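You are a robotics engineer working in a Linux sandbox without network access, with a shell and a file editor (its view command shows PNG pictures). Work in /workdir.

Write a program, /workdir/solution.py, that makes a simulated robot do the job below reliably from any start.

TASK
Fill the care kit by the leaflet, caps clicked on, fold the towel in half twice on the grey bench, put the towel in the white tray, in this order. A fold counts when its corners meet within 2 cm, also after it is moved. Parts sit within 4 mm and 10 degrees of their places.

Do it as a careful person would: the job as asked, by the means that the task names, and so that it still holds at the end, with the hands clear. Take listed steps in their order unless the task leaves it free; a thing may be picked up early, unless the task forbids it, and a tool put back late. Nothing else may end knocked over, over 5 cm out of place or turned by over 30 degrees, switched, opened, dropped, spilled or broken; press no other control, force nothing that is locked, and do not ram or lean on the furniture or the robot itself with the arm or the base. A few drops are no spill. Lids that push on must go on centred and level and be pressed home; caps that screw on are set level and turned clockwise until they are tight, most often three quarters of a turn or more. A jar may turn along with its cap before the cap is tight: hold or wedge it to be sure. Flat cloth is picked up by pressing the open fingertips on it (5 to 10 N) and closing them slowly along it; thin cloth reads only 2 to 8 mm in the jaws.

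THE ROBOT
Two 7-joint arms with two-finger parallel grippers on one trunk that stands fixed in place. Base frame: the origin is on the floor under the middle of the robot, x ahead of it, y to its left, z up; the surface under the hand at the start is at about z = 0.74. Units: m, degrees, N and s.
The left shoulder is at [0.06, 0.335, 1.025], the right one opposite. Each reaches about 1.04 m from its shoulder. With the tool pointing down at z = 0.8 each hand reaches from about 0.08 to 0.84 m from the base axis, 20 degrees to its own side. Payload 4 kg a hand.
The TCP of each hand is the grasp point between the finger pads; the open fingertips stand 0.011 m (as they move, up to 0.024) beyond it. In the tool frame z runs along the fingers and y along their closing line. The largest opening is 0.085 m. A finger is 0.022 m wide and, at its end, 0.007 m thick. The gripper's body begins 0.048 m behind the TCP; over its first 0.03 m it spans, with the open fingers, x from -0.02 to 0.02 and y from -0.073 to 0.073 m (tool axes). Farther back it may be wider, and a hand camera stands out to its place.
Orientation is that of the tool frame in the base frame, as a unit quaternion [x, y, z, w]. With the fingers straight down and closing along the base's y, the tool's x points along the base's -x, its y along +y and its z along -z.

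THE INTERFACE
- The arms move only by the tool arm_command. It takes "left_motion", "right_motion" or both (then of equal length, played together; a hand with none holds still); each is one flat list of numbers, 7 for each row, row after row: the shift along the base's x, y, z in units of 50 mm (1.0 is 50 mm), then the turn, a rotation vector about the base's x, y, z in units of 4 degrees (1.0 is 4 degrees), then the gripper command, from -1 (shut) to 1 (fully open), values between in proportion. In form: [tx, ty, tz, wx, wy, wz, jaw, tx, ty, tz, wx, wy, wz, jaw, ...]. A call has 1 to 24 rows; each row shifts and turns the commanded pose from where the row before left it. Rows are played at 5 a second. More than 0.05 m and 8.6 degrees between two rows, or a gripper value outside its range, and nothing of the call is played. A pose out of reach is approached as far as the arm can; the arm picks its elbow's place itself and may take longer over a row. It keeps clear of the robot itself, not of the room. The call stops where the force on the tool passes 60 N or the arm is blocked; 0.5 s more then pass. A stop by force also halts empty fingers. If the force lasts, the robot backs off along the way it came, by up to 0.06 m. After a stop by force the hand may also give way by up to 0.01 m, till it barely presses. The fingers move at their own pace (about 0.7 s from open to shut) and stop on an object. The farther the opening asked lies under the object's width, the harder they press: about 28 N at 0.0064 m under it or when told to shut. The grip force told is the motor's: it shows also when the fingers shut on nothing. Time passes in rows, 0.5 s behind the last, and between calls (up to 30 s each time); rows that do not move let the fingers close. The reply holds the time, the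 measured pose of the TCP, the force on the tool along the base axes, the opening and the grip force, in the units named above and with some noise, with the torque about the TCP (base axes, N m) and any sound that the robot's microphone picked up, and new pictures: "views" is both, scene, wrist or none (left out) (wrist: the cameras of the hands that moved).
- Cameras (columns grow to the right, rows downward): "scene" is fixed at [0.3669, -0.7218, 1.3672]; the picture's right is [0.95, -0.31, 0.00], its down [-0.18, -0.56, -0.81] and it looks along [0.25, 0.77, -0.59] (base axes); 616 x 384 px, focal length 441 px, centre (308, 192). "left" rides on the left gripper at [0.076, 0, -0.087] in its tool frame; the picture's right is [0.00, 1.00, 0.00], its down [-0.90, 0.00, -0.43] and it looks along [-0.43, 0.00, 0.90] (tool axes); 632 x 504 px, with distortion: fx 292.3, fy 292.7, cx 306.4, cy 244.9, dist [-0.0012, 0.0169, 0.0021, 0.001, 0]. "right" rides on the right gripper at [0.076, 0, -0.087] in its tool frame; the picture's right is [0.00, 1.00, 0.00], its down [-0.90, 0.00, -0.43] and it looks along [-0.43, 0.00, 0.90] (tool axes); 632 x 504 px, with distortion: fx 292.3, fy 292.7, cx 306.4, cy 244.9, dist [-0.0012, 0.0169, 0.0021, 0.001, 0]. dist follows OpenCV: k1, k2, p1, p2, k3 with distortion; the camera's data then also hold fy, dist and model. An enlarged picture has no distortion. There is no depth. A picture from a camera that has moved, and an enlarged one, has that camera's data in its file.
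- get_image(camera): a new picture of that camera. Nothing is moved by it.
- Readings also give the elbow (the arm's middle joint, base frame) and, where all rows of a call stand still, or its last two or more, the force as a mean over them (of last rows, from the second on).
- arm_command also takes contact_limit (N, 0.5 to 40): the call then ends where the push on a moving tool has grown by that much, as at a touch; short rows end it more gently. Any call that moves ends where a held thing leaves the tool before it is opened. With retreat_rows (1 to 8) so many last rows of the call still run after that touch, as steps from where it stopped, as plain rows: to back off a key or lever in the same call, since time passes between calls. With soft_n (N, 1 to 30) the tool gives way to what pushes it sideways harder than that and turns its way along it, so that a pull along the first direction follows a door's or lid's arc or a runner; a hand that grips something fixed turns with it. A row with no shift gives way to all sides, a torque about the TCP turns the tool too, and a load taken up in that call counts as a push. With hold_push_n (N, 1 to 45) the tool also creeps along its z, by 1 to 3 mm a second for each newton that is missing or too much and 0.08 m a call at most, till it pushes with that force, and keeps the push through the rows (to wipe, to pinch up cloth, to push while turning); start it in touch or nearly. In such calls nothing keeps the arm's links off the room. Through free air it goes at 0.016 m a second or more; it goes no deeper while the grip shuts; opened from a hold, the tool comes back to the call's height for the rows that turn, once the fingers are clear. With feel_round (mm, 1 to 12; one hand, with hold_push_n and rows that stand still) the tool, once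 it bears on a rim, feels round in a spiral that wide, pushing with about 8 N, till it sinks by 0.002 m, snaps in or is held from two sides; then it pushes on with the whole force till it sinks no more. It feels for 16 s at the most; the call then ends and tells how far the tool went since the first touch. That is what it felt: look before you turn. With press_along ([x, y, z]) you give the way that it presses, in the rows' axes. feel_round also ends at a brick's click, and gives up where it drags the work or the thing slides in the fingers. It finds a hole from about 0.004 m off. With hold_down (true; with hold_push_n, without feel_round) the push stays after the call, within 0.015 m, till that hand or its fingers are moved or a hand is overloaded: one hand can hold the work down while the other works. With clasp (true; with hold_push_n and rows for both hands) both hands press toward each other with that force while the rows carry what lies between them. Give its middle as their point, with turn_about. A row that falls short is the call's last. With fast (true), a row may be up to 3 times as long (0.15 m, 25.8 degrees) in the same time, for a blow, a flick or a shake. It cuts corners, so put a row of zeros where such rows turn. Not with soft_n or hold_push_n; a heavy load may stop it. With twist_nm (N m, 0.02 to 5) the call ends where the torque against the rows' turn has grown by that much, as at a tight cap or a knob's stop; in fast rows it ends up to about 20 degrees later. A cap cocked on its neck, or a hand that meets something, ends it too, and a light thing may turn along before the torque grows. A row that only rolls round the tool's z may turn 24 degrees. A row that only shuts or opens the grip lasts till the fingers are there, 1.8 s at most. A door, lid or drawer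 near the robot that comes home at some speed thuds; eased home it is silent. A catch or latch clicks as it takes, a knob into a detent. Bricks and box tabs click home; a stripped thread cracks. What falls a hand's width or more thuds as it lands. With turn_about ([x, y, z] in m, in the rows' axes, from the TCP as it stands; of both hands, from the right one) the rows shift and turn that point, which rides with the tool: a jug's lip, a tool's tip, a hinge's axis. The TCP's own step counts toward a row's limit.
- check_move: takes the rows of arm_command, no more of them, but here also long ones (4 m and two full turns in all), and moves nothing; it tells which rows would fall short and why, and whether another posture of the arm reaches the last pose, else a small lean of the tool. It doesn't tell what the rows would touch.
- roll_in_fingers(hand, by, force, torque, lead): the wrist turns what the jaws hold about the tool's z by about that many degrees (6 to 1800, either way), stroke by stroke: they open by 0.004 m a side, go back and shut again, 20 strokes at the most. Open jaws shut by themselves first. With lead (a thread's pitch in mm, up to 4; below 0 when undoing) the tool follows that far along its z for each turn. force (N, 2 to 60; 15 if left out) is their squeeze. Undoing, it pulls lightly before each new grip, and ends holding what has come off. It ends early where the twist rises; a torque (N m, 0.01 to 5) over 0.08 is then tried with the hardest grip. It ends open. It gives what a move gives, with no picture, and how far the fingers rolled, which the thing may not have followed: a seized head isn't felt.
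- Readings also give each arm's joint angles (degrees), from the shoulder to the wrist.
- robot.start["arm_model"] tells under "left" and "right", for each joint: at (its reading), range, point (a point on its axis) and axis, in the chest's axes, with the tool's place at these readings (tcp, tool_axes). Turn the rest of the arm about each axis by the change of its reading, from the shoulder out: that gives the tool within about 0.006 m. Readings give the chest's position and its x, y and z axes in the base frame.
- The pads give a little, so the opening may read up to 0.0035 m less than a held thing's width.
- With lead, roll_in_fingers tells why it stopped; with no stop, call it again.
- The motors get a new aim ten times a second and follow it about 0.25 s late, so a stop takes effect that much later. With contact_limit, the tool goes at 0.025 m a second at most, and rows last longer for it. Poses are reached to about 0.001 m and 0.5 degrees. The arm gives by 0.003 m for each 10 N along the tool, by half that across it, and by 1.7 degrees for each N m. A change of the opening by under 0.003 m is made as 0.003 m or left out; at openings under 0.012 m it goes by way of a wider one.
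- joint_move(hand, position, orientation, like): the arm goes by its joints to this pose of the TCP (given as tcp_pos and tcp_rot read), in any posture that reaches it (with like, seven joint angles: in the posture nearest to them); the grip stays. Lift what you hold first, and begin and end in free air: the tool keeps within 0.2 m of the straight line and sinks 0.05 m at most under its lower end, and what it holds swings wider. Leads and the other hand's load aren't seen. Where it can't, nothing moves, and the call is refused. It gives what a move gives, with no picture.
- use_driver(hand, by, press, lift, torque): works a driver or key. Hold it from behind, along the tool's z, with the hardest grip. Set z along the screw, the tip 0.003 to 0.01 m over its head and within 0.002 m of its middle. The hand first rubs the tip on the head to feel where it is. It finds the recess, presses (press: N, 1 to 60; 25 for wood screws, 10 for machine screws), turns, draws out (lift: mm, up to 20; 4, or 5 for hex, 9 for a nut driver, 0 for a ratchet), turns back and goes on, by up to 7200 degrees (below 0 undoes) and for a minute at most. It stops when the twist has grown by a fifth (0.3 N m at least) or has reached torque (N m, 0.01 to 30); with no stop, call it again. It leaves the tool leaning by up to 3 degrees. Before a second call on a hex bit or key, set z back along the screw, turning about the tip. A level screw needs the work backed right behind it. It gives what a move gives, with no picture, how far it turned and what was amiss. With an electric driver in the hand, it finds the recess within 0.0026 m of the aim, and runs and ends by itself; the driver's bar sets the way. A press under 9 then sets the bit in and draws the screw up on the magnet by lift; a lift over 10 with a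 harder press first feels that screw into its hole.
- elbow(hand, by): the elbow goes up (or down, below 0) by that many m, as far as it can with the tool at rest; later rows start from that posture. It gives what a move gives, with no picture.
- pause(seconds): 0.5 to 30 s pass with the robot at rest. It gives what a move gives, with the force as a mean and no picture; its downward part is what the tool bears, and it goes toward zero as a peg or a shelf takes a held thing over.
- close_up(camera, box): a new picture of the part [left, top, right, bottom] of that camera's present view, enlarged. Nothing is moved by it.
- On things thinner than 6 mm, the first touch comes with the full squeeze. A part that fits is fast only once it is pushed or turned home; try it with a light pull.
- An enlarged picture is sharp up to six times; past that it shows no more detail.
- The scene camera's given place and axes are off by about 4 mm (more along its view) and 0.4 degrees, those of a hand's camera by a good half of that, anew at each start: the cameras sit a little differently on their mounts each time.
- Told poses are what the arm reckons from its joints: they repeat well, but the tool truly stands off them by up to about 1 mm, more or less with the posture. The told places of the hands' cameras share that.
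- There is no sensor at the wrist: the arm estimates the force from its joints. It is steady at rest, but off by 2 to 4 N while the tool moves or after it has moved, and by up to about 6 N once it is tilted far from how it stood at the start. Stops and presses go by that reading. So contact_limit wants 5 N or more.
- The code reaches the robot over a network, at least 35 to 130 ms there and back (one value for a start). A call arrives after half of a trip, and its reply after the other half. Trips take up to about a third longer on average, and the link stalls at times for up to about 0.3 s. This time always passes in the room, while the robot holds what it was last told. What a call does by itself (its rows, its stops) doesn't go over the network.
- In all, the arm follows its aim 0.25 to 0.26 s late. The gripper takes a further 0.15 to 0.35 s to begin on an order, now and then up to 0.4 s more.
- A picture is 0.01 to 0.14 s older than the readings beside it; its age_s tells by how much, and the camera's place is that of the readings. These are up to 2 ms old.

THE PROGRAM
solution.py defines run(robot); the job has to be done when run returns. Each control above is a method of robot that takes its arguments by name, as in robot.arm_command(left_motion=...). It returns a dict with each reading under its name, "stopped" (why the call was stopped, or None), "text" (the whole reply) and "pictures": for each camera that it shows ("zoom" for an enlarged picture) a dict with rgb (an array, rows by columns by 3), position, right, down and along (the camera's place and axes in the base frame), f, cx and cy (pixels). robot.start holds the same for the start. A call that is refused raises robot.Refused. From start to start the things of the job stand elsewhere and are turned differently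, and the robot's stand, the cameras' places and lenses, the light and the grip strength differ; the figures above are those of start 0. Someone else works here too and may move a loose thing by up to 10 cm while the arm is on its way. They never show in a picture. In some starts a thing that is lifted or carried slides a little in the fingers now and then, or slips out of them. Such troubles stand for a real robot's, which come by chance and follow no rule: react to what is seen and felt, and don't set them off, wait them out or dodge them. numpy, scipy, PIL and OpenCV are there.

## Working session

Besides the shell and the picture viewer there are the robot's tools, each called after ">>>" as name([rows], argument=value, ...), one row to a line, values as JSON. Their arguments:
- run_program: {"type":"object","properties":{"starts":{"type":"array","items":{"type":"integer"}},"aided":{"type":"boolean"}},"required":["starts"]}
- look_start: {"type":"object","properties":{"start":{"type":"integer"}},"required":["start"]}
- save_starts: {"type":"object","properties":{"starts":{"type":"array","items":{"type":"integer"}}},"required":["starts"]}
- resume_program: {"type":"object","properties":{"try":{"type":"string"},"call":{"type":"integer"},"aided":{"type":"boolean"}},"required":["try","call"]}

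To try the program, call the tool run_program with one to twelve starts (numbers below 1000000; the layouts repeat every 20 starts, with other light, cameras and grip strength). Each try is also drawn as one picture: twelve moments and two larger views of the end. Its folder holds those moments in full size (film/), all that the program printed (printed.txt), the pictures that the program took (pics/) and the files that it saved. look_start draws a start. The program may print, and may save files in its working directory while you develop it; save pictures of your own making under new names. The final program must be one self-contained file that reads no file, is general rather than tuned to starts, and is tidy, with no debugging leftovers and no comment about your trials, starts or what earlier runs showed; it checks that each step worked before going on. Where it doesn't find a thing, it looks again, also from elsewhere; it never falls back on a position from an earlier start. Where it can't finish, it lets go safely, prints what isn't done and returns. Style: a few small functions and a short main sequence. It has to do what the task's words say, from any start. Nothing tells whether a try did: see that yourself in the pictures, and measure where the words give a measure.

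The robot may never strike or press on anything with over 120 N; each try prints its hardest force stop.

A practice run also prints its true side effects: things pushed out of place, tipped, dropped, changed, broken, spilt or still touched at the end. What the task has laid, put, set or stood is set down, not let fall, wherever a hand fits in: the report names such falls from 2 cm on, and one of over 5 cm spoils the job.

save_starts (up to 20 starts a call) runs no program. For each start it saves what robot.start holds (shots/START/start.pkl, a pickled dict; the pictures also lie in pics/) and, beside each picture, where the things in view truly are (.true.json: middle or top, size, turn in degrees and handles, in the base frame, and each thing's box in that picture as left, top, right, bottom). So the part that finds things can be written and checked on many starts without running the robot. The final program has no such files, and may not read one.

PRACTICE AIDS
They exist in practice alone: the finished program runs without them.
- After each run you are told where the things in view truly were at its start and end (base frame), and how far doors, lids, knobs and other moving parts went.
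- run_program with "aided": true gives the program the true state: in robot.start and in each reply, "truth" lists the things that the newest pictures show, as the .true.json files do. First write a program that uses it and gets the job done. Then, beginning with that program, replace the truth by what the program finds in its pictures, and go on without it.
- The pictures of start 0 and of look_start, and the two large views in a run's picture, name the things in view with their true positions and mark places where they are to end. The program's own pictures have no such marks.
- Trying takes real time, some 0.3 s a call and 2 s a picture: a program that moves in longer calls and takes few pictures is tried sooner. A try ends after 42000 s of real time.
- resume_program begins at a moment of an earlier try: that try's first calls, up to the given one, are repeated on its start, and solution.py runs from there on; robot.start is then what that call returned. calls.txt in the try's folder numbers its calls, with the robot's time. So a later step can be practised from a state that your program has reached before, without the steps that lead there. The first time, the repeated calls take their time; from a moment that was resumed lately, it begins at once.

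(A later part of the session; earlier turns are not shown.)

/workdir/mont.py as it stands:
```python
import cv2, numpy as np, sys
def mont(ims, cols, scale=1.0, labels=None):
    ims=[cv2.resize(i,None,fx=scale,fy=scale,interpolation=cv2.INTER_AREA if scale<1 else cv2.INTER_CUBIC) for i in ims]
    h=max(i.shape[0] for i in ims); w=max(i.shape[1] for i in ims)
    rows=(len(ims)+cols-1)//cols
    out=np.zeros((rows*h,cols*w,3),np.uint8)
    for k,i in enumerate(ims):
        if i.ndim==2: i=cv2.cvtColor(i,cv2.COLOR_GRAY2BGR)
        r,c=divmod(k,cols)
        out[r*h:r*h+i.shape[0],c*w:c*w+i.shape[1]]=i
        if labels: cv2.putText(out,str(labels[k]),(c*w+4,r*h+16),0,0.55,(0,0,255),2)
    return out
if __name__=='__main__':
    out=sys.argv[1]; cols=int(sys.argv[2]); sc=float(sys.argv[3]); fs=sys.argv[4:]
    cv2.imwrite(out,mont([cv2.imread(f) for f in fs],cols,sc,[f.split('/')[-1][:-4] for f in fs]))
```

```bash
cd /workdir && cat src/b_kit.py
```

```text
# ---------------------------------------------------------------- the kit

FLOOR_Z = BENCH_Z + 0.004
RIM_Z = BENCH_Z + 0.022
TRAY_HALF = np.array([0.100, 0.155])
FOAM_EDGE = 0.0422
INSIDE = TRAY_HALF - 0.0025
HOLE_Z = FLOOR_Z + 0.002
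POCKET = np.array([0.0, (FOAM_EDGE - INSIDE[1]) / 2])
CLEAR_Z = FLOOR_Z + 0.108
HOVER_Z = CLEAR_Z + 0.025
JAW_PLAY = 0.014
HUES = {"red": 2, "orange": 28, "yellow": 50, "green": 124, "blue": -141, "purple": -87}


class Part:
    """A round part. Its shape is a list of rings (height, radius, colour up to the next ring), in mm.
    It goes into the foam hole at hole, in the tray's frame, or onto the part named by onto."""

    def __init__(self, name, shape, grip, hole=None, onto=None, seat=0.0):
        self.name, self.onto = name, onto
        self.rings = np.array([ring[:2] for ring in shape]) / 1000
        self.colours = [ring[2] for ring in shape]
        self.mark = next(colour for colour in self.colours if colour in HUES)
        self.height = self.rings[-1, 0]
        self.grip, self.seat = grip / 1000, seat / 1000
        self.width = 2 * self.radius(self.grip)
        self.hole = None if hole is None else np.array(hole) / 1000

    def radius(self, above):
        """The largest radius from a height upward."""
        z, r = self.rings.T
        return max(np.interp(above, z, r), r[z >= above].max(initial=0.0)) if above < self.height else 0.0


def cap_shape(radius, height, colour):
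    return [(0, radius, colour), (height - 1.3, radius, colour), (height, radius - 1.3, colour)]


PARTS = [
    Part("mist bottle", [(0, 15, "white"), (20, 15, "blue"), (46, 15, "white"), (50, 15, "white"), (55, 9.3, "white"),
                         (63, 9, "white"), (64, 6, "white"), (74, 5.6, "white")], 27, hole=(-64, 124.2)),
    Part("blower", [(0, 17.5, "black"), (20, 17.5, "black"), (30, 20.7, "black"), (40, 21, "black"), (50, 18.5, "black"),
                    (58, 12.5, "black"), (63, 6, "red"), (92, 2, "red")], 30, hole=(0, 123.7)),
    Part("dropper", [(0, 11.5, "white"), (20, 11.5, "green"), (38, 11.5, "white"), (40, 11.5, "white"), (44, 6.5, "white"),
                     (50, 6.3, "white"), (53, 3.2, "white"), (60, 1.7, "white")], 22, hole=(64, 123.8)),
    Part("swab tube", [(0, 13, "yellow"), (24, 13, "yellow"), (52, 13, "white"), (62, 13, "white")], 32, hole=(64, 70.3)),
    Part("brush", [(0, 10, "purple"), (34, 10, "purple"), (36, 7.7, "white"), (42.5, 7.5, "white"), (43, 5.7, "black"),
                   (51, 6.4, "black"), (58, 4.2, "black")], 21, hole=(0, 68.3)),
    Part("grease pot", [(0, 16, "white"), (16, 16, "orange"), (25, 16, "white"), (27, 16, "white"), (28, 13.5, "white"),
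                        (34, 13.3, "white")], 19, hole=(-64, 70.4)),
    Part("purple cap", cap_shape(10, 26, "purple"), 8, onto="brush", seat=36),
    Part("orange lid", cap_shape(16.5, 11, "orange"), 2.5, onto="grease pot", seat=28),
    Part("green cap", cap_shape(9, 20, "green"), 5, onto="dropper", seat=44),
    Part("blue cap", cap_shape(12, 24, "blue"), 7, onto="mist bottle", seat=54),
]
PART = {part.name: part for part in PARTS}


def foam_template(yaw, cell):
    """The foam with its holes and a margin round it, as a plan."""
    middle = (FOAM_EDGE + INSIDE[1]) / 2
    xy = to_frame(np.array([0.0, 0.0, yaw]), Plan((0, 0), 0.13, cell, 0.0).points)
    beyond = (np.abs(xy) - [INSIDE[0], INSIDE[1] - middle]).max(axis=-1)
    image = np.where(beyond < 0, 1.0, -1.0) * (beyond < 0.018)
    for part in PARTS:
        if part.hole is not None:
            image[np.linalg.norm(xy - part.hole + [0.0, middle], axis=-1) < part.rings[0, 1]] = 0.0
    return image.astype(np.float32), middle


def tray_edges(tray, camera):
    """The steps from dark to light at the rim and the foam."""
    xs, ys = np.linspace(-0.085, 0.085, 30), np.linspace(-0.14, 0.14, 50)
    foam_z = FLOOR_Z if to_frame(tray, camera)[1] < FOAM_EDGE else RIM_Z
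    return ([(side * INSIDE[0], y, RIM_Z, side, 0) for side in (-1, 1) for y in ys]
            + [(x, side * INSIDE[1], RIM_Z, 0, side) for side in (-1, 1) for x in xs]
            + [(x, FOAM_EDGE, foam_z, 0, -1) for x in xs])


def find_tray(picture):
    """The tray's (x, y, yaw) from its foam and rim, or None."""
    plan = Plan((0.55, -0.2), 0.7, 0.004, RIM_Z)
    rgb = balanced(picture, blur=1.5)
    foam = (np.abs(np.log(rgb[..., 2] / rgb[..., 0]) - 0.17) < 0.13) & (np.abs(rgb[..., 1] - 0.48) < 0.27)
    foam = plan.draw(picture, foam.astype(np.float32) - 0.4) * in_view(picture, project(picture, plan.points))
    guesses = []
    for yaw in range(0, 180, 4):
        template, middle = foam_template(yaw, plan.cell)
        fit = cv2.matchTemplate(foam, template / np.abs(template).sum(), cv2.TM_CCORR)
        index = np.array(np.unravel_index(fit.argmax(), fit.shape)) + len(template) // 2
        guesses += [(fit.max(), (*plan.place(index) - middle * heading(y + 90), y)) for y in (yaw, yaw + 180)]
    fits = [fit_edges(tray_edges, [picture], np.array(tray), np.zeros(6), 0.012) for _, tray in sorted(guesses)[-4:]]
    tray, _, share = max(fits, key=lambda fit: fit[2])
    return tray if share > 0.6 else None


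def colour_maps(picture):
    """For each colour's name, how much each pixel looks like it, from 0 to 1."""
    rgb = np.log(balanced(picture, blur=0.6))
    warm, lime = rgb[..., 0] - rgb[..., 1:].mean(axis=-1), 0.866 * (rgb[..., 1] - rgb[..., 2])
    hue = np.degrees(np.arctan2(lime, warm))
    vivid = np.clip((np.hypot(warm, lime) - 0.15) / 0.1, 0, 1)
    dark = np.clip((-0.75 - rgb.max(axis=-1)) / 0.3, 0, 1)
    maps = {name: vivid * np.exp(-(wrap(hue - own) / 18) ** 4) for name, own in HUES.items()}
    return dict(maps, black=dark, white=(1 - vivid) * (1 - dark))


def likeness(part, picture, feet):
    """For each foot place, how well the part's colours fit there (up to 1), and whether it is in view."""
    if "maps" not in picture:
        picture["maps"] = colour_maps(picture)
    maps = picture["maps"]
    sight = picture["position"] - feet - part.height / 2 * UP
    sight /= np.linalg.norm(sight, axis=1, keepdims=True)
    facing = np.arctan2(sight[:, 1], sight[:, 0])[:, None]

    def seen(colour, z, r, angles):
        turn = facing + np.radians(angles)
        points = feet[:, None] + np.stack([r * np.cos(turn), r * np.sin(turn), np.full(turn.shape, z)], axis=-1)
        return sample(maps[colour], project(picture, points)).mean(axis=1)

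    sums = {colour: np.zeros((2, len(feet))) for colour in part.colours}
    rings = np.vstack([part.rings, [part.height, 0.0]])
    for colour, low, high in zip(part.colours, rings, rings[1:]):
        area = np.maximum((high - low)[0] * np.linalg.norm(sight[:, :2], axis=1) - (high - low)[1] * sight[:, 2], 0.0)
        for share in (0.25, 0.75):
            sums[colour] += [area * seen(colour, *(low + share * (high - low)), [-50, -20, 20, 50]), area]
    score = np.prod([(0.1 + 0.9 * total / (area + 1e-5)) ** (0.5 if colour == "white" else 1)
                     for colour, (total, area) in sums.items()], axis=0)
    z = part.rings[part.colours.index(part.mark), 0]
    around = seen(part.mark, z, part.radius(z) + 0.005, [-90, -45, 0, 45, 90]) * 0.7
    around += seen(part.mark, part.height, part.radius(z) + 0.005, [-135, 135, 180]) * 0.3
    return score * (1 - around), in_view(picture, project(picture, feet + part.height / 2 * UP))


def edge_field(image, soft):
    """Edges as vectors of doubled direction, so that their polarity does not count."""
    image = cv2.GaussianBlur(image.astype(np.float32), (0, 0), 1.5)
    gy, gx = np.gradient(image, axis=(0, 1))
    field = np.stack([(gx * gx - gy * gy).sum(axis=-1), (2 * gx * gy).sum(axis=-1)], axis=-1)
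    size = np.sqrt(np.linalg.norm(field, axis=-1, keepdims=True))
    return field / (size * (size + soft) + 1e-9)


def fit_part(part, picture, foot, axes=((1, 0, 0), (0, 1, 0)), reach=0.006):
    """The foot's place, shifted along two axes till the part's outline lies on the picture's edges,
    and how strong those edges are (up to 1)."""
    turn = np.radians(np.arange(0, 360, 7.5))
    hidden = RIM_Z - HOLE_Z if foot[2] == HOLE_Z else 0.0
    rings = np.array([at_height(r * np.stack([np.cos(turn), np.sin(turn)], axis=1), max(z, hidden)) for z, r in part.rings])
    middle = part.height * 0.6 * UP
    pixel = np.linalg.norm(foot + middle - picture["position"]) / picture["f"] / 3
    for margin in (int(reach / pixel), 5):
        circles = project(picture, foot + rings)
        corner = np.floor(circles.min(axis=(0, 1))) - 4
        size = np.minimum(3 * (np.ceil(circles.max(axis=(0, 1))) + 4 - corner), 900).astype(int)
        drawing = np.zeros((size[1], size[0], 8), np.float32)
        for k, colour in enumerate(part.colours):
            hull = cv2.convexHull(np.round(((circles[k:k + 2].reshape(-1, 2) - corner) * 3 - 0.5) * 16).astype(np.int32))
            drawing[cv2.fillConvexPoly(np.zeros(size[::-1], np.uint8), hull, 1, shift=4) > 0] = np.eye(8)[part.colours.index(colour)]
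        template = edge_field(drawing, 1.0)
        grid = (np.moveaxis(np.indices(size + 2 * margin), 0, -1).transpose(1, 0, 2) - margin + 0.5) / 3 + corner
        fit = cv2.matchTemplate(edge_field(sample(np.sqrt(picture["rgb"].astype(np.float32)), grid), 0.25), template, cv2.TM_CCORR)
        peak = np.array(np.unravel_index(fit.argmax(), fit.shape))
        near = np.linalg.norm(np.moveaxis(np.indices(fit.shape), 0, -1) - peak, axis=-1) < 4
        shift = (np.array(ndimage.center_of_mass(near * np.maximum(fit - 0.85 * fit.max(), 1e-9)))[::-1] - margin) / 3
        slopes = (project(picture, foot + middle + 0.001 * np.array(axes)) - project(picture, foot + middle)) / 0.001
        foot = foot + np.linalg.solve(slopes.T, shift) @ np.array(axes)
    return foot, fit.max() / np.linalg.norm(template, axis=-1).sum()


def find_part(part, pictures, tray, others):
    """Where the part stands in or round the tray, clear of the other parts' feet, or None."""
    feet = Plan(tray[:2], 0.29, 0.003, BENCH_Z).points.reshape(-1, 3)
    within = to_frame(tray, feet)
    feet[:, 2] = np.select([(np.abs(within) > TRAY_HALF).any(axis=1), within[:, 1] < FOAM_EDGE], [BENCH_Z, FLOOR_Z], RIM_Z)
    if part.hole is not None:
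        feet[np.linalg.norm(within - part.hole, axis=1) < 0.004, 2] = HOLE_Z
    for foot in others:
        feet = feet[np.linalg.norm(feet[:, :2] - foot[:2], axis=1) > part.width / 2 + 0.008]
    scores, seen = np.transpose([np.hstack([likeness(part, picture, some) for some in np.array_split(feet, 3)])
                                 for picture in pictures], (1, 0, 2))
    score = np.sort(scores * seen, axis=0)[-2:].mean(axis=0)
    found = []
    for _ in range(3):
        k = score.argmax()
        fits = [fit_part(part, picture, feet[k]) for picture, visible in zip(pictures, seen[:, k]) if visible]
        if fits:
            foot, edges = max(fits, key=lambda fit: fit[1])
            found.append((score[k] * edges ** 2, foot))
        score[np.linalg.norm(feet - feet[k], axis=1) < 0.015] = 0.0
    worth, foot = max(found, key=lambda f: f[0], default=(0.0, None))
    print("  found", part.name, [round(float(f[0]), 3) for f in found])
    return foot if worth > 0.03 else None


def see_part(part, picture, foot, **options):
    """The foot's exact place if the part stands about there, else None."""
    foot, edges = fit_part(part, picture, foot, **options)
    like, visible = likeness(part, picture, foot[None])
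    print("  see", part.name, round(float(edges), 2), round(float(like[0]), 2))
    return foot if edges > 0.25 and like[0] > 0.15 else None


def grip_pose(part, foot, yaw, tilt):
    """The pose that grips a standing part, with the hand tilted toward its camera by tilt degrees."""
    p = pose(foot, yaw, tilt * heading(yaw), part.width + JAW_PLAY)
    low_corner = 0.011 * abs(np.sin(np.radians(tilt)))
    return changed(p, (part.grip + low_corner) * UP - finger_length(part.width) * rotation(p).apply(UP))


def hand_gaps(xy, grip, opening, posts):
    """For each box of a hand turned as in grip: how far above the fingertips it begins, and its level
    distance to each post (x, y, top, radius) when the fingertips stand at xy."""
    half, axes = opening / 2, np.array([-heading(grip[3]), heading(grip[3] + 90)])
    slope = np.sin(np.radians(-grip[4:6] @ axes[0]))
    d = (posts[:, :2] - xy[..., None, :2]) @ axes.T
    for rise, out, *size in ((0.0, 0.0, 0.011, half + 0.008), (0.022, 0.0, 0.014, half + 0.018), (0.036, 0.0, 0.02, half + 0.031),
                             (0.06, 0.0, 0.02, 0.068), (0.078, 0.0, 0.05, 0.068), (0.078, 0.06, 0.05, 0.068)):
        beyond = np.abs(d - [out + (rise + 0.01) * slope, 0.0]) - size
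        yield rise - out * slope - (size[0] - 0.011) * abs(slope), np.linalg.norm(np.maximum(beyond, 0.0), axis=-1) - posts[:, 3]


def low_route(part, hand, grip, source, target, posts):
    """Places for a held part's foot that lead from over source, where the hand's pose is grip,
    to over target as low as the posts allow."""
    plan = Plan((source + target) / 2, np.linalg.norm(source - target) / 2 + 0.03, 0.005, source[2])
    reach = np.linalg.norm(plan.points[..., None, :2] - posts[:, :2], axis=-1) - posts[:, 3] - part.radius(0.0)
    needed = np.max([np.where(gap < 0.009, posts[:, 2] - rise - part.grip, RIM_Z).max(axis=-1, initial=RIM_Z)
                     for rise, gap in [(-part.grip, reach), *hand_gaps(plan.points, grip, part.width, posts)]], axis=0) + 0.006
    length = stretch(hand, grip, at_height(plan.points, needed) - source)
    awkward = (length < ARM_FOLDED) | (length > ARM_REACH)
    corners = plan.points[::2, ::2].reshape(-1, 3)[:, :2]
    heights, costs = [], 0.0
    for end in (source, target):
        cells = tuple(np.moveaxis(np.round(plan.index(np.linspace(end[:2], corners, 50))).astype(int), -1, 0))
        heights.append(needed[cells].max(axis=0))
        costs += (np.linalg.norm(corners - end[:2], axis=1) + 0.02) * (heights[-1] - FLOOR_Z) + awkward[cells].sum(axis=0)
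    k = np.argmin(costs)
    return [at_height(xy, z[k]) for xy, z in zip((source, corners[k], corners[k], target), np.repeat(heights, 2, axis=0))]


class Kit:
    """Fills the kit with the right hand."""

    def __init__(self, arms):
        self.arms, self.hand = arms, "right"
        self.tray = None
        self.loose = {}
        self.placed = {}
        self.grip, self.offset = None, np.zeros(3)
        self.skews = itertools.cycle([0, 20, -20])

    def go(self, *poses, **options):
        return self.arms.go(self.hand, *[within_reach(self.hand, p) for p in poses], **options)

    def look(self, *poses, **options):
        """Move, and return the hand's picture from there."""
        self.go(*poses, rest=1, views="wrist", **options)
        return self.arms.seen(self.hand)

    def rise(self, z):
        here = self.arms.pose[self.hand]
        if here[2] < z - 0.01:
            self.go(changed(here, z=min(here[2] + 0.04, z)), changed(here, z=z), step=0.03)

    def views_round(self, tray, distance):
        """Pictures of a place from three sides, then of both ends of the tray from low down."""
        hand, opening = self.hand, self.arms.pose[self.hand][6]
        yaws = easy_yaw(hand, tray) + np.array([-95, 0, 95]) + next(self.skews)
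        if self.arms.pose[hand][3] > yaws[1]:
            yaws = yaws[::-1]
        poses = [view_pose(hand, at_height(from_frame(tray, [0.0, y]), RIM_Z), distance, yaw, lean, 16, opening)
                 for yaw, y, lean in zip(yaws, (0.0, -0.04, 0.0), (-10, -4, -10))]
        poses += [pose(at_height(from_frame(tray, [0.0, y]), HOVER_Z + distance - 0.3), yaw, opening=opening)
                  for yaw, y in ((yaws[2], -0.1), (yaws[2], 0.1), (yaws[1], 0.1))]
        self.rise(CLEAR_Z + 0.1)
        for p in poses:
            self.look(p, step=0.05)
            yield self.arms.reply["pictures"][hand]

    def survey_tray(self):
        """Find the tray, and measure it and the camera's mounting in pictures from all round it."""
        pictures = list(self.arms.reply.get("pictures", {}).values())[::-1]
        searches = [np.array([x, y, 0.0]) for x, y in ((0.5, -0.3), (0.45, 0.0), (0.45, -0.55))]
        for _ in range(6):
            found = next((tray for tray in map(find_tray, pictures) if tray is not None), None)
            guess = self.tray if found is None else found
            if guess is None and not searches:
                break
            pictures = list(self.views_round(searches.pop(0), 0.42) if guess is None else self.views_round(guess, 0.32))
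            self.tray = None
            if guess is not None:
                tray, mount, share = fit_edges(tray_edges, pictures, guess, self.arms.mount[self.hand], 0.012)
                print("survey", tray.round(4).tolist(), (mount * 1000).round(1), round(share, 2))
                if share > 0.7:
                    self.tray, self.arms.mount[self.hand] = tray, mount
                    return [remounted(picture, mount) for picture in pictures]
        raise Failed("the tray was not found")

    def survey(self):
        """Find the tray and every part that is not yet in its place."""
        pictures = self.survey_tray()
        self.loose = {}
        for part in sorted(PARTS, key=lambda p: (p.name != "orange lid", p.onto is not None)):
            if part.name not in self.placed:
                foot = find_part(part, pictures, self.tray, self.feet().values())
                if foot is not None:
                    self.loose[part.name] = foot

    def feet(self):
        return dict(self.loose, **{name: at_height(from_frame(self.tray, p), p[2]) for name, p in self.placed.items()})

    def place_of(self, part):
        if part.onto:
            return self.feet()[part.onto] + part.seat * UP
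        return at_height(from_frame(self.tray, part.hole), HOLE_Z)

    def follow_tray(self, picture):
        """Measure the tray anew. False if it is no longer where it was."""
        tray, _, share = fit_edges(tray_edges, [picture], self.tray, np.zeros(6), 0.005)
        print("  tray", ((tray - self.tray) * [1000, 1000, 1]).round(1), round(share, 2))
        if share > 0.5:
            self.tray = tray
        return share > 0.5

    def locate_tray(self):
        """Where the tray stands now. The hand comes back to where it waits."""
        waiting = self.arms.pose[self.hand]
        view = view_pose(self.hand, at_height(self.tray, RIM_Z), 0.36, easy_yaw(self.hand, self.tray), -4, 16)
        if not self.follow_tray(self.look(view, step=0.05)):
            self.survey_tray()
            self.rise(waiting[2])
        self.go(waiting, step=0.05)
        return self.tray

    def posts(self, *without):
        """The parts as upright posts: x, y, top and radius."""
        return np.array([(*foot[:2], foot[2] + z, PART[name].radius(z - 0.005))
                         for name, foot in self.feet().items() if name not in without
                         for z in np.arange(PART[name].height, 0.0, -0.005)]).reshape(-1, 4)

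    def choose_grip(self, part, source, target):
        """The yaw and tilt that reach both places and keep the hand clearest of the walls and the other parts."""
        wall = [(x, y) for x in np.linspace(-1, 1, 41) for y in (-1, 1, FOAM_EDGE / INSIDE[1])]
        wall += [(x, y) for x in (-1, 1) for y in np.linspace(-1, 1, 61)]
        posts = np.vstack([self.posts(part.name, part.onto), [(*xy, RIM_Z - 0.003, 0.0) for xy in from_frame(self.tray, wall * INSIDE)]])
        way = np.linspace(0.0, target - source, 6)
        way = np.vstack([way, way + 0.08 * UP])
        choices = []
        for yaw in easy_yaw(self.hand, source) + np.arange(-120, 121, 4.0):
            for tilt in sorted(range(-21, 22, 3), key=abs):
                grip = grip_pose(part, source, yaw, tilt)
                length = stretch(self.hand, grip, way)
                strain = max(ARM_FOLDED + 0.006 - length.min(), length.max() + 0.004 - ARM_REACH, 0.0)
                if strain == 0.0:
                    break
            gap = min(gap[posts[:, 2] > foot[2] + part.grip + rise - 0.003].min(initial=0.012)
                      for foot in (source, target) for rise, gap in hand_gaps(foot, grip, grip[6], posts))
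            choices.append((gap - 10 * strain - 3e-4 * abs(tilt) - 1e-5 * abs(yaw - self.arms.pose[self.hand][3]), yaw, tilt))
        print("  grip", np.round(max(choices), 4).tolist())
        return max(choices)[1:]

    def holds(self, part):
        return abs(self.arms.width(self.hand) - part.width) < 0.004

    def holding(self, foot):
        """The pose that has the held part's foot at a place."""
        return np.r_[foot - rotation(self.grip).apply(self.offset), self.grip[3:]]

    def pick(self, part):
        """Look at the part from above and again between the fingers, then grip it. Returns its place."""
        foot = self.loose[part.name]
        turn = self.choose_grip(part, foot, self.place_of(part))
        self.rise(HOVER_Z)
        foot = see_part(part, self.look(changed(grip_pose(part, foot, *turn), z=HOVER_Z), step=0.05), foot)
        if foot is None:
            return None
        grip = grip_pose(part, foot, *turn)
        self.go(changed(grip, 0.05 * UP), step=0.03)
        picture = self.look(grip, step=0.01, contact_limit=10)
        foot = None if self.arms.reply["stopped"] else see_part(part, picture, foot, reach=0.004)
        if foot is None:
            return None
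        self.grip = changed(grip, opening=part.width - 0.007)
        self.go(self.grip)
        self.offset = rotation(grip).inv().apply(foot - self.arms.position(self.hand)) * [1, 0, 1]
        return foot if self.holds(part) else None

    def carry(self, part, source, target):
        """Take the held part from over one place to over another. Returns the picture from there."""
        route = low_route(part, self.hand, self.holding(source), source, target, self.posts(part.name))
        print("  route", [round(float(p[2] - FLOOR_Z), 3) for p in route[1:3]])
        return self.look(*map(self.holding, route), step=0.02)

    def aim(self, part, picture):
        """Where the held part's foot has to go, by the picture from just over its place; None if
        the part is askew in the fingers or the place is not there."""
        turn = rotation(self.arms.pose[self.hand])
        held = self.arms.position(self.hand) + turn.apply(self.offset)
        seen = see_part(part, picture, held, axes=(turn.apply([0, 1, 0]), UP), reach=0.01)
        if seen is None or not self.follow_tray(picture):
            return None
        target = self.place_of(part)
        if part.onto:
            base = see_part(PART[part.onto], picture, self.feet()[part.onto], reach=0.003)
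            target = target if base is None else base + part.seat * UP
        print("  aim", (turn.inv().apply([seen - held, target - self.place_of(part)]) * 1000).round(1).tolist())
        self.note(part, target - seen)
        return target - (seen - held) * [1, 1, seen[2] < held[2] - 0.003]

    def note(self, part, shift):
        pass

    def lower(self, goal, force, step=0.004):
        """Go down to a touch. Returns how far above the goal that was."""
        self.go(changed(goal, -0.006 * UP), step=step, contact_limit=force)
        return self.arms.position(self.hand)[2] - goal[2]

    def snapped(self):
        return "snap" in self.arms.reply["text"]

    def put(self, part, target):
        """Lower the held part into its hole or onto its neck. Returns whether it went home."""
        goal = self.holding(target)
        self.go(changed(goal, z=self.arms.pose[self.hand][2]))
        above = self.lower(goal, 7)
        print("  above", round(above, 4))
        if above > 0.006:
            self.go(self.arms.pose[self.hand], rest=2, hold_push_n=8, feel_round=4, press_along=[0.0, 0.0, -1.0])
            self.arms.sync(self.hand)
            print("  felt")
        if part.onto and not self.snapped():
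            self.lower(changed(self.arms.pose[self.hand], z=goal[2] - 0.008), 15, 0.002)
        return self.snapped() or not part.onto

    def release(self, part):
        """Let go and go up. Returns the picture from there."""
        self.go(changed(self.arms.pose[self.hand], opening=part.width + JAW_PLAY))
        here = self.arms.pose[self.hand]
        return self.look(changed(here, 0.04 * UP), changed(here, z=HOVER_Z), step=0.03)

    def press(self, part):
        """Press a cap home with the shut fingertips. Returns whether it clicked."""
        top = within_reach(self.hand, pose(self.place_of(part) + (part.height + finger_length(0.0)) * UP, self.grip[3], opening=0.0))
        top[:2] -= finger_length(0.0) * rotation(top).apply(UP)[:2]
        self.go(changed(top, z=HOVER_Z), rest=1)
        self.go(changed(top, 0.015 * UP), step=0.02)
        for force in (30, 40):
            self.lower(changed(top, -0.025 * UP), force, 0.003)
            if self.snapped():
                break
        clicked = self.snapped()
        self.rise(HOVER_Z)
        return clicked

    def fit(self, part):
        """One try at bringing a part to its place, checked by eye."""
        source = self.pick(part)
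        if source is None:
            self.release(part)
            return False
        picture = self.carry(part, source, self.place_of(part))
        target = self.aim(part, picture) if self.holds(part) else None
        if target is None:
            if self.holds(part):
                self.carry(part, self.place_of(part), source)
                self.lower(self.holding(source), 7)
            self.release(part)
            return False
        del self.loose[part.name]
        home = self.put(part, target)
        picture = self.release(part)
        self.follow_tray(picture)
        foot = see_part(part, picture, self.place_of(part))
        if foot is None or np.linalg.norm(foot - self.place_of(part)) > 0.004 or not (home or self.press(part)):
            return False
        self.placed[part.name] = np.r_[to_frame(self.tray, foot), foot[2]]
        return True

    def fill(self):
        self.survey()
        for part in PARTS:
            for _ in range(4):
                print(part.name)
                if part.name in self.loose and self.fit(part):
                    break
                self.survey()
            else:
                raise Failed(f"the {part.name} is not in its place")
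```

```bash
cd /workdir && cat t17.py z2.py tl2.py pe.py; ls runs | tail -14; ls runs/048_start100 | head -80
```

```text
# plan views of look k for starts, 6 per row: t17.py RUN k half starts...
from t9 import *
import pickle
run=sys.argv[1]; k=int(sys.argv[2]); half=float(sys.argv[3]); ims=[];lab=[]
for s in map(int,sys.argv[4:]):
    cache=f'/tmp/looks_{run}_{s}.pkl'
    if not os.path.exists(cache): pickle.dump(looks(run,s),open(cache,'wb'))
    L=pickle.load(open(cache,'rb'))
    if len(L)<=k: continue
    no,p,pts,area,own=L[k]; plan=Plan((pts.min(0)+pts.max(0))/2,half,half/200,0.744); im=plan.draw(p,p['rgb'][:,:,::-1].copy()); px=lambda q:tuple(plan.index(q).astype(int)[::-1].tolist())
    for j,o in enumerate(own): cv2.circle(im,px(o),4,[(0,0,255),(0,255,0),(255,0,0),(255,0,255)][j],-1)
    ims.append(im); lab.append(f'{s} a{area*1000:.0f}')
cv2.imwrite('viz/a.png',mont(ims,4,1,lab))
"""z2.py ncols width  RUN_start:tag:cam[:w] ...  (tag may be regex; cam scene/left/right; w = wide picture)"""
import sys,glob,pickle,re,numpy as np,cv2
from sol import project
cols,W=int(sys.argv[1]),int(sys.argv[2]); tiles=[]
for a in sys.argv[3:]:
    run,tag,cams,*w=a.split(':')
    r,ss=run.split('_')
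    for s in ss.split(','):
      for f in sorted(glob.glob(f'runs/{r}_start{s}/snap_*.pkl')):
        name=f.split('snap_')[-1][:-4]
        if not re.fullmatch(r'(\d+_)?('+tag+')(_\\w+)?',name): continue
        d=pickle.load(open(f,'rb'))
        for cam in cams.split(','):
            p=d['wide' if w else 'zoom'].get(cam)
            if p is None: continue
            im=p['rgb'][:,:,::-1].copy(); k=W/im.shape[1]; im=cv2.resize(im,(W,int(W*0.8)),interpolation=cv2.INTER_AREA); ky=im.shape[0]/p['rgb'].shape[0]
            for j,(u,v) in enumerate(project(p,d['corners'])):
                if abs(u)<5000 and abs(v)<5000: cv2.circle(im,(int(u*k),int(v*ky)),2,[(0,0,255),(0,255,0),(255,0,0),(255,0,255)][j],-1)
            cv2.putText(im,f'{s} {name} {cam[0]}',(3,12),0,0.42,(0,0,0),3); cv2.putText(im,f'{s} {name} {cam[0]}',(3,12),0,0.42,(255,255,255),1)
            tiles.append(im)
while len(tiles)%cols: tiles.append(tiles[0]*0)
cv2.imwrite('viz/a.png',np.vstack([np.hstack(tiles[i:i+cols]) for i in range(0,len(tiles),cols)]))
print(len(tiles))
import sys,re,glob,ast,numpy as np
run=sys.argv[1]; pat=re.compile(sys.argv[2]); starts=sys.argv[3:]
for d in sorted(glob.glob(f'runs/{run}_start*')):
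    if starts and d.split('start')[-1] not in starts: continue
    L=open(d+'/log.txt').read().split('\n'); print('==',d.split('_')[-1])
    on=False
    for i,l in enumerate(L):
        if l.startswith('KIT'): on=True
        if not on or not pat.search(l): continue
        m=re.match(r'(.*?)\s+t([\d.]+) real',l)
        if m:
            w=re.findall(r' w([\d.]+)',l); c=L[i+1].strip(); 
            try:
                c=ast.literal_eval(c[:c.index(']]')+2]); c=' '.join(f'{x},{y},{z}' for x,y,z in c)
            except Exception: c=''
            print(f' {m[1]} t{float(m[2]):.0f} w{w[0]}/{w[1]} {c}')
        else: print(' '+l.strip()[:170])
"""pair errors at the stages"""
import sys,glob,pickle,numpy as np,itertools
for d in sorted(glob.glob(f'runs/{sys.argv[1]}_start*')):
    out=[]; k=0
    for f in sorted(glob.glob(d+'/snap_*.pkl')):
        tag=f.split('_')[-1][:-4]
        if tag not in('off','landed','over','passed','laid','offered'): continue
        c=pickle.load(open(f,'rb'))['corners']*1000
        if tag=='landed': k=1
        if tag=='over': k=2
        if k==1:
            i=np.argsort(c[:,1]); a=lambda p:(lambda q:(c[q[1]]-c[q[0]]).round().astype(int).tolist())(sorted(p,key=lambda j:c[j,2]))
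            out.append(f"{tag} L{a(i[2:])} R{a(i[:2])}")
        elif k==2:
            m=max(np.linalg.norm(a-b) for a,b in itertools.combinations(c,2)); m2=max(np.linalg.norm((a-b)[:2]) for a,b in itertools.combinations(c,2))
            out.append(f"{tag} {m:.0f}/{m2:.0f}")
    print(d.split('_')[-1],' | '.join(out).replace(', ',','))
047_start79
047_start87
048_start100
048_start101
048_start103
048_start105
048_start106
048_start107
048_start108
048_start110
048_start111
048_start112
048_start115
048_start119
calls.txt
film
film.png
joints.jsonl
log.txt
pics
printed.txt
snap_00_look.pkl
snap_01_shut.pkl
snap_02_lifted.pkl
snap_03_drawn.pkl
snap_04_look.pkl
snap_05_find.pkl
snap_06_flank.pkl
snap_07_flank.pkl
snap_08_find.pkl
snap_09_slid.pkl
snap_10_find.pkl
snap_11_find.pkl
snap_12_slid.pkl
snap_13_find.pkl
snap_14_find.pkl
snap_15_slid.pkl
snap_16_find.pkl
snap_17_look.pkl
snap_18_find.pkl
snap_19_flank.pkl
snap_20_flank.pkl
snap_21_find.pkl
snap_22_look.pkl
snap_23_shut.pkl
snap_24_lifted.pkl
snap_25_drawn.pkl
solution.py
```

```bash
cd /workdir && cat t9.py | head -40; python3 t17.py 048 1 0.2 100 103 107 108 110 115 101 105 106 111 112 119
```

```text
# plan views of every 'look' of a run with truth corners, tips and the chosen grip: t9.py RUN ncols first starts...
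from sol import *
from dev import *
from mont import mont
import re
def looks(run,s):
    fs=sorted(glob.glob(f'runs/{run}_start{s}/pics/*_left.png')); out=[]; k=-9
    L=open(f'runs/{run}_start{s}/log.txt').read().split('\n')
    T=[(float(l.split()[2]),np.array(eval(L[i+1].strip().split(']]')[0]+']]'))/1000) for i,l in enumerate(L) if l.startswith('look area')]
    bx,by=BENCH[s%20]
    for f in fs[2:]:
        p=loadpic(f); no=int(f.split('/')[-1][:3])
        if p['position'][2]<1.12: continue
        big=Plan([bx-0.2,by+0.45],0.35,0.001,0.744); pts,area=outline(big,big.draw(p,towel_mask(p)))
        if T and abs(area-T[0][0])<0.0006: out.append((no,p,pts,area,T.pop(0)[1]))
    return out
if __name__=='__main__':
    import pickle
    run=sys.argv[1]; n=int(sys.argv[2]); first=int(sys.argv[3]); ims=[];lab=[]
    for s in map(int,sys.argv[4:]):
        cache=f'/tmp/looks_{run}_{s}.pkl'
        if not os.path.exists(cache): pickle.dump(looks(run,s),open(cache,'wb'))
        bx,by=BENCH[s%20]; row=[]
        for no,p,pts,area,own in pickle.load(open(cache,'rb'))[first:first+n]:
            plan=Plan([bx-0.2,by+0.45],0.2,0.001,0.744); im=plan.draw(p,p['rgb'][:,:,::-1].copy()); px=lambda q:tuple(plan.index(q).astype(int)[::-1].tolist())
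            found=tips(pts); opts=ranked(pts,found,no>4)
            for (w,g),col in zip(opts[:1],((255,0,0),(0,160,0))):
                c,a,sp,inw=g.line(); cv2.line(im,px(c+sp/2*heading(a)),px(c-sp/2*heading(a)),col,2); cv2.line(im,px(c),px(c+0.03*inw),col,2); cv2.circle(im,px(c-sp/2*heading(a)),8,col,2)
            for k,o in enumerate(own): cv2.circle(im,px(o),5,(255,255,0),-1)
            for t in found:
                if t.angle<125: cv2.putText(im,f'{t.angle:.0f}/{t.quality*10:.0f}',px(t.place+0.03*t.inward-[0,0.03]),0,0.6,(0,0,0),2)
            row.append((im,f'{s}:{no} {opts[0][0]:.1f} a{area*1000:.0f}' if opts else 'none'))
        row+=[(np.zeros((401,401,3),np.uint8),'')]*(n-len(row)); ims+=[r[0] for r in row]; lab+=[r[1] for r in row]
    cv2.imwrite('viz/a.png',mont(ims,n,min(1,1500/401/n),lab))
```

View /workdir/viz/a.png

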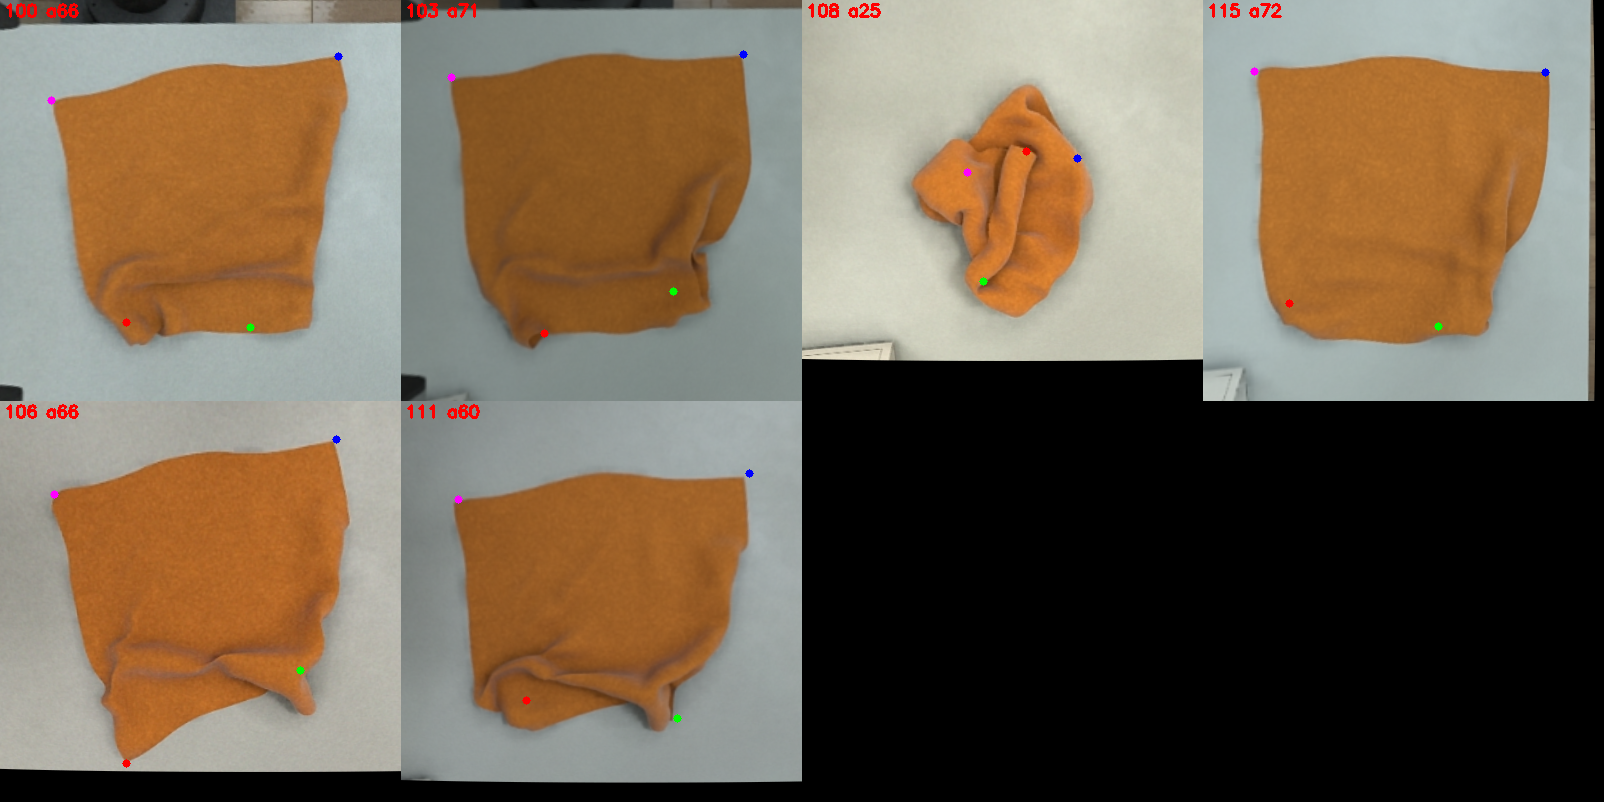

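```bash
cd /workdir && grep -n "def stow" -A48 old_c_towel5.py | head -90; grep -l "" runs/041_*/log.txt | head -1; for f in runs/041_*/log.txt runs/042_*/log.txt; do echo $f; grep -E -A1 "^(FOLD2|stack|carried|END|STOWED|TRAY|tray)" $f | cut -c1-110 | grep -v "^--" | tail -6; done 2>/dev/null | head -90
```

```text
runs/041_start0/log.txt
runs/041_start0/log.txt
runs/041_start1/log.txt
runs/041_start10/log.txt
FOLD2      t144.7 real992 stop=None |l [0.284, 0.069, 1.093] F[0.1, -1.7, -0.3] w84.7 |r [0.48, -0.311, 1.019]
      [[276, -5, 7], [272, 34, 27], [274, -2, 8], [305, 11, 4]] 0.24 0.776
carried    t174.4 real1154 stop=None |l [0.42, 0.548, 1.052] F[0.6, -1.1, 0.8] w84.7 |r [0.383, 0.097, 0.984] 
      [[369, 73, 227], [385, 101, 243], [380, 90, 250], [395, 107, 228]] 0.15 1.0
END        t182.0 real1221 stop=None |l [0.42, 0.548, 1.052] F[0.6, -0.9, 0.9] w84.7 |r [0.296, 0.014, 0.862] 
      [[288, -13, 11], [290, 28, 26], [270, 1, 24], [303, 22, 13]] 0.23 0.783
runs/041_start11/log.txt
FOLD2      t144.4 real1066 stop=None |l [0.304, 0.072, 1.091] F[-1.1, -1.9, -0.7] w85.3 |r [0.478, -0.309, 1.0
      [[298, -4, 3], [297, 25, 29], [407, 9, 5], [295, -4, 5]] 0.26 0.769
carried    t169.8 real1215 stop=None |l [0.421, 0.549, 1.049] F[-0.3, -1.4, 0.9] w85.3 |r [0.4, 0.101, 0.985] 
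      [[383, 82, 234], [398, 102, 248], [452, 98, 187], [386, 87, 241]] 0.13 1.008
END        t177.5 real1287 stop=None |l [0.421, 0.549, 1.049] F[-0.3, -1.4, 0.9] w85.3 |r [0.315, 0.017, 0.863
      [[302, -7, 11], [301, 28, 36], [397, 15, 11], [307, -10, 23]] 0.19 0.786
runs/041_start13/log.txt
FOLD2      t246.2 real1839 stop=None |l [0.374, 0.11, 1.092] F[0.4, 3.0, -1.7] w84.8 |r [0.48, -0.273, 1.02] F
      [[380, 36, 2], [377, 52, 10], [367, 39, 4], [363, 37, 1]] 0.26 0.774
carried    t275.0 real2032 stop=None |l [0.421, 0.55, 1.049] F[-0.7, 0.0, -1.1] w84.8 |r [0.466, 0.144, 0.984]
      [[459, 133, 221], [464, 145, 235], [453, 126, 244], [448, 127, 220]] 0.14 0.998
END        t282.5 real2108 stop=None |l [0.421, 0.55, 1.049] F[-0.5, 0.3, -1.4] w84.8 |r [0.383, 0.058, 0.862]
      [[379, 35, 4], [380, 53, 21], [368, 33, 18], [368, 33, 1]] 0.25 0.776
runs/041_start18/log.txt
FOLD2      t249.9 real1783 stop=None |l [0.342, 0.26, 1.092] F[-0.3, 1.5, -0.4] w84.8 |r [0.48, -0.251, 1.021]
      [[345, 182, 19], [384, 228, 4], [355, 184, 5], [331, 195, 1]] 0.28 0.775
carried    t278.7 real1961 stop=None |l [0.42, 0.549, 1.051] F[0.3, 1.6, -0.2] w84.8 |r [0.427, 0.293, 0.989] 
      [[425, 288, 235], [466, 321, 230], [420, 287, 223], [425, 294, 246]] 0.13 1.001
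END        t286.2 real2031 stop=None |l [0.42, 0.549, 1.051] F[0.1, 1.3, -0.6] w84.8 |r [0.352, 0.207, 0.866] 
      [[338, 194, 11], [387, 231, 15], [342, 190, 3], [328, 202, 5]] 0.23 0.782
runs/041_start19/log.txt
FOLD2      t130.2 real984 stop=None |l [0.359, 0.167, 1.092] F[0.2, -0.7, 0.7] w85.1 |r [0.48, -0.25, 1.02] F[
      [[351, 91, 3], [350, 135, 22], [408, 145, 3], [388, 92, 2]] 0.26 0.777
carried    t152.6 real1089 stop=None |l [0.42, 0.55, 1.05] F[0.5, -0.9, 0.9] w85.1 |r [0.448, 0.207, 0.984] F[
      [[429, 189, 250], [449, 211, 242], [483, 234, 216], [452, 211, 226]] 0.14 0.994
END        t160.2 real1147 stop=None |l [0.42, 0.55, 1.05] F[0.8, -0.7, 1.4] w85.1 |r [0.37, 0.116, 0.863] F[-
      [[352, 89, 27], [356, 142, 24], [409, 144, 16], [376, 115, 7]] 0.22 0.784
runs/041_start2/log.txt
runs/041_start5/log.txt
runs/041_start6/log.txt
runs/041_start7/log.txt
FOLD2      t284.5 real2092 stop=None |l [0.439, 0.07, 1.09] F[-0.2, 0.2, 0.7] w85.3 |r [0.481, -0.311, 1.02] F
      [[431, -2, 9], [441, -9, 10], [475, -24, 1], [438, 10, 3]] 0.26 0.777
carried    t306.7 real2225 stop=None |l [0.419, 0.55, 1.048] F[-1.1, -0.2, 0.5] w85.3 |r [0.541, 0.098, 0.982]
      [[529, 80, 235], [529, 79, 258], [536, 94, 218], [533, 92, 230]] 0.15 0.998
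END        t314.3 real2301 stop=None |l [0.419, 0.55, 1.048] F[-1.0, -0.1, 0.6] w85.3 |r [0.454, 0.018, 0.862]
      [[430, 6, 16], [422, 1, 12], [455, -3, 5], [437, 20, 12]] 0.24 0.772
runs/041_start8/log.txt
runs/042_start0/log.txt
FOLD2      t124.7 real976 stop=None |l [0.385, 0.215, 1.093] F[0.6, 0.8, 0.2] w85.1 |r [0.48, -0.25, 1.019] F[
      [[377, 148, 9], [374, 155, 28], [388, 142, 13], [394, 153, 3]] 0.24 0.769
runs/042_start1/log.txt
runs/042_start10/log.txt
runs/042_start11/log.txt
runs/042_start13/log.txt
FOLD2      t115.7 real880 stop=None |l [0.364, 0.113, 1.092] F[0.1, 1.8, -1.8] w84.8 |r [0.48, -0.267, 1.018] 
      [[352, 46, 4], [373, 61, 34], [386, 41, 29], [363, 56, 4]] 0.24 0.784
runs/042_start18/log.txt
runs/042_start19/log.txt
FOLD2      t121.2 real960 stop=None |l [0.328, 0.169, 1.092] F[0.3, -1.4, 1.6] w85.1 |r [0.478, -0.251, 1.019]
      [[322, 90, 8], [328, 118, 3], [336, 144, 3], [379, 95, 5]] 0.27 0.769
runs/042_start2/log.txt
FOLD2      t114.2 real887 stop=None |l [0.36, 0.123, 1.092] F[-0.6, -2.1, -1.0] w84.8 |r [0.479, -0.258, 1.021
      [[351, 48, 6], [358, 54, 15], [376, 53, 18], [408, 55, 3]] 0.25 0.781
runs/042_start5/log.txt
runs/042_start6/log.txt
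runs/042_start7/log.txt
runs/042_start8/log.txt
FOLD2      t133.4 real1045 stop=None |l [0.271, 0.116, 1.093] F[2.0, 0.9, 1.5] w85.3 |r [0.481, -0.266, 1.021]
      [[261, 44, 5], [238, 292, 1], [316, 47, 21], [276, 56, 5]] 0.36 0.773
```

```bash
cd /workdir && ls old_src8 old_src9 old_src10; grep -n "def slide" -A32 old_src10/*.py | cut -c1-190 | head -80; grep -n "def take_edge" -A28 old_src10/*.py | cut -c1-190
```

```text
old_src10:
a_base.py
b_kit.py
c_towel.py
d_fold.py

old_src8:
a_base.py
b_kit.py
c_towel.py
d_fold.py

old_src9:
a_base.py
b_kit.py
c_towel.py
d_fold.py
old_src10/d_fold.py:215:    def slide(self, corner, layers, *places, **followers):
old_src10/d_fold.py-216-        """Push the towel along with the left hand's open fingertips, so that the corner goes through the places."""
old_src10/d_fold.py-217-        arms = self.arms
old_src10/d_fold.py-218-        way, yaw = [corner] + [Corner("left", np.array(place), 0.0) for place in places], 270 if corner.angle < 45 else 90
old_src10/d_fold.py-219-        start, *way = [within_reach("left", touch_pose(c.point(0.06, 0.048), layers * PLY, yaw + c.angle, (0.0, 0.0), OPEN), heading(c.angle))
old_src10/d_fold.py-220-                       for c in way]
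old_src10/d_fold.py-221-        arms.go("left", changed(start, 0.1 * UP), step=0.05)
old_src10/d_fold.py-222-        arms.untwist("left")
old_src10/d_fold.py-223-        pressed = self.press({"left": start}, 6.0)["left"]
old_src10/d_fold.py-224-        self.glide({"left": pressed, **{h: arms.pose[h] for h in followers}},
old_src10/d_fold.py-225-                   *[{"left": changed(p, pressed[:3] - start[:3]), **followers} for p in way], speed=0.015)
old_src10/d_fold.py-226-        arms.go("left", changed(way[-1], 0.02 * UP), changed(way[-1], 0.08 * UP), step=0.03)
old_src10/d_fold.py-227-        self.note("slid")
old_src10/d_fold.py-228-
old_src10/d_fold.py-229-    def smooth(self, hand, corner, floor):
old_src10/d_fold.py-230-        """Stroke the folded towel's corners flat, from the inside outward."""
old_src10/d_fold.py-231-        yaw = corner.angle - 45 + 180 * round((self.arms.pose[hand][3] - corner.angle + 45) / 180)
old_src10/d_fold.py-232-        start, end = [within_reach(hand, touch_pose(corner.point(d, d), floor + 4 * PLY + 0.001, yaw, (0.0, 0.0), 0.0)) for d in (0.03, 0.004)]
old_src10/d_fold.py-233-        self.arms.go(hand, changed(start, 0.05 * UP), step=0.05)
old_src10/d_fold.py-234-        self.arms.go(hand, changed(start, 0.02 * UP), start, end, changed(end, 0.02 * UP), step=0.01)
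old_src10/d_fold.py-235-        self.arms.go(hand, changed(end, 0.1 * UP, opening=OPEN), rest=1, views="wrist")
old_src10/d_fold.py-236-        self.note("smoothed")
old_src10/d_fold.py-237-
old_src10/d_fold.py-238-    def take_left(self, x):
old_src10/d_fold.py-239-        """The left hand, held nearly flat, gets a finger under what sticks out over the left edge, and shuts on it."""
old_src10/d_fold.py-240-        arms = self.arms
old_src10/d_fold.py-241-
old_src10/d_fold.py-242-        def under(out, up, tilt=FLAT):
old_src10/d_fold.py-243-            return face_pose("left", np.array([x, self.left + out]), up, 0.0, 0.055, tilt)
old_src10/d_fold.py-244-
old_src10/d_fold.py-245-        arms.go("left", under(0.05, 0.09, 40), under(0.06, 0.03), under(0.045, -0.022), step=0.04)
old_src10/d_fold.py-246-        arms.go("left", under(0.005, -0.022), under(0.005, 0.009), under(OVERHANG - DEPTH - 0.005, 0.01), step=0.012, rest=1, views="wrist")
old_src10/d_fold.py-247-        self.note("under")
old_src10/d_fold.py:376:    def take_edge(self, left, right):
old_src10/d_fold.py-377-        """Take the near corners by their faces, and lift the towel. The left corner is first
old_src10/d_fold.py-378-        pushed out over the edge and back, which unrolls it."""
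old_src10/d_fold.py-379-        arms = self.arms
old_src10/d_fold.py-380-        x = max(left.place[0], 0.31, self.front + 0.05)
old_src10/d_fold.py-381-        goal = Corner("left", np.array([x, self.left - 0.005]), 0.0)
old_src10/d_fold.py-382-        self.slide(left, 1, (x, self.left + 0.033), goal.place)
old_src10/d_fold.py-383-        self.take_right(self.find(Corner("right", goal.place + right.place - left.place, right.angle), 0.09))
old_src10/d_fold.py-384-        left = self.find(goal, 0.07)
old_src10/d_fold.py-385-        self.cheat("right off", None)
old_src10/d_fold.py-386-        x, y = max(left.place[0], 0.31, self.front + 0.04), self.left + OVERHANG
old_src10/d_fold.py-387-        self.slide(left, 1, (x, y), right=easy_face_pose("right", np.array([x + AHEAD, y - TOWEL_SIDE + 0.045]), 0.022, 0.0))
old_src10/d_fold.py-388-        self.take_left(x + AHEAD + 0.002)
old_src10/d_fold.py-389-        self.cheat("left off", None)
old_src10/d_fold.py-390-        hold = Faces()
old_src10/d_fold.py-391-        ends = [fingertip(arms.pose[h])[:2] for h in HANDS]
old_src10/d_fold.py-392-        centre, angle, top = np.mean(ends, axis=0), bearing(ends[0] - ends[1]), np.array([self.front + 0.08, self.spot[1]])
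old_src10/d_fold.py-393-        self.carry(hold.poses(centre, angle, 0.04, 0.0), rest=1, views="wrist")
old_src10/d_fold.py-394-        self.note("held")
old_src10/d_fold.py-395-        self.carry(*[hold.poses(centre + share * (top - centre), angle + share * (90 - angle), up, turned)
old_src10/d_fold.py-396-                     for share, up, turned in ((0.3, 0.16, 0.8), (1.0, hold.length + 0.047, 1.0))], speed=0.04)
old_src10/d_fold.py-397-        return hold
old_src10/d_fold.py-398-
old_src10/d_fold.py-399-    def first_fold(self, hold):
old_src10/d_fold.py-400-        """Lay the far edge, which the hands hold, onto the near one. It stops short by what it creeps on when it is let go."""
old_src10/d_fold.py-401-        arms = self.arms
old_src10/d_fold.py-402-        near = {h: fingertip(arms.pose[h])[:2] + (0.035 - hold.length) * X + SIDE[h] * 0.01 * Y for h in HANDS}
old_src10/d_fold.py-403-        radius, hold.span = TOWEL_SIDE / 2 - AHEAD, TOWEL_SIDE - 2 * DEPTH - 0.008
old_src10/d_fold.py-404-
```

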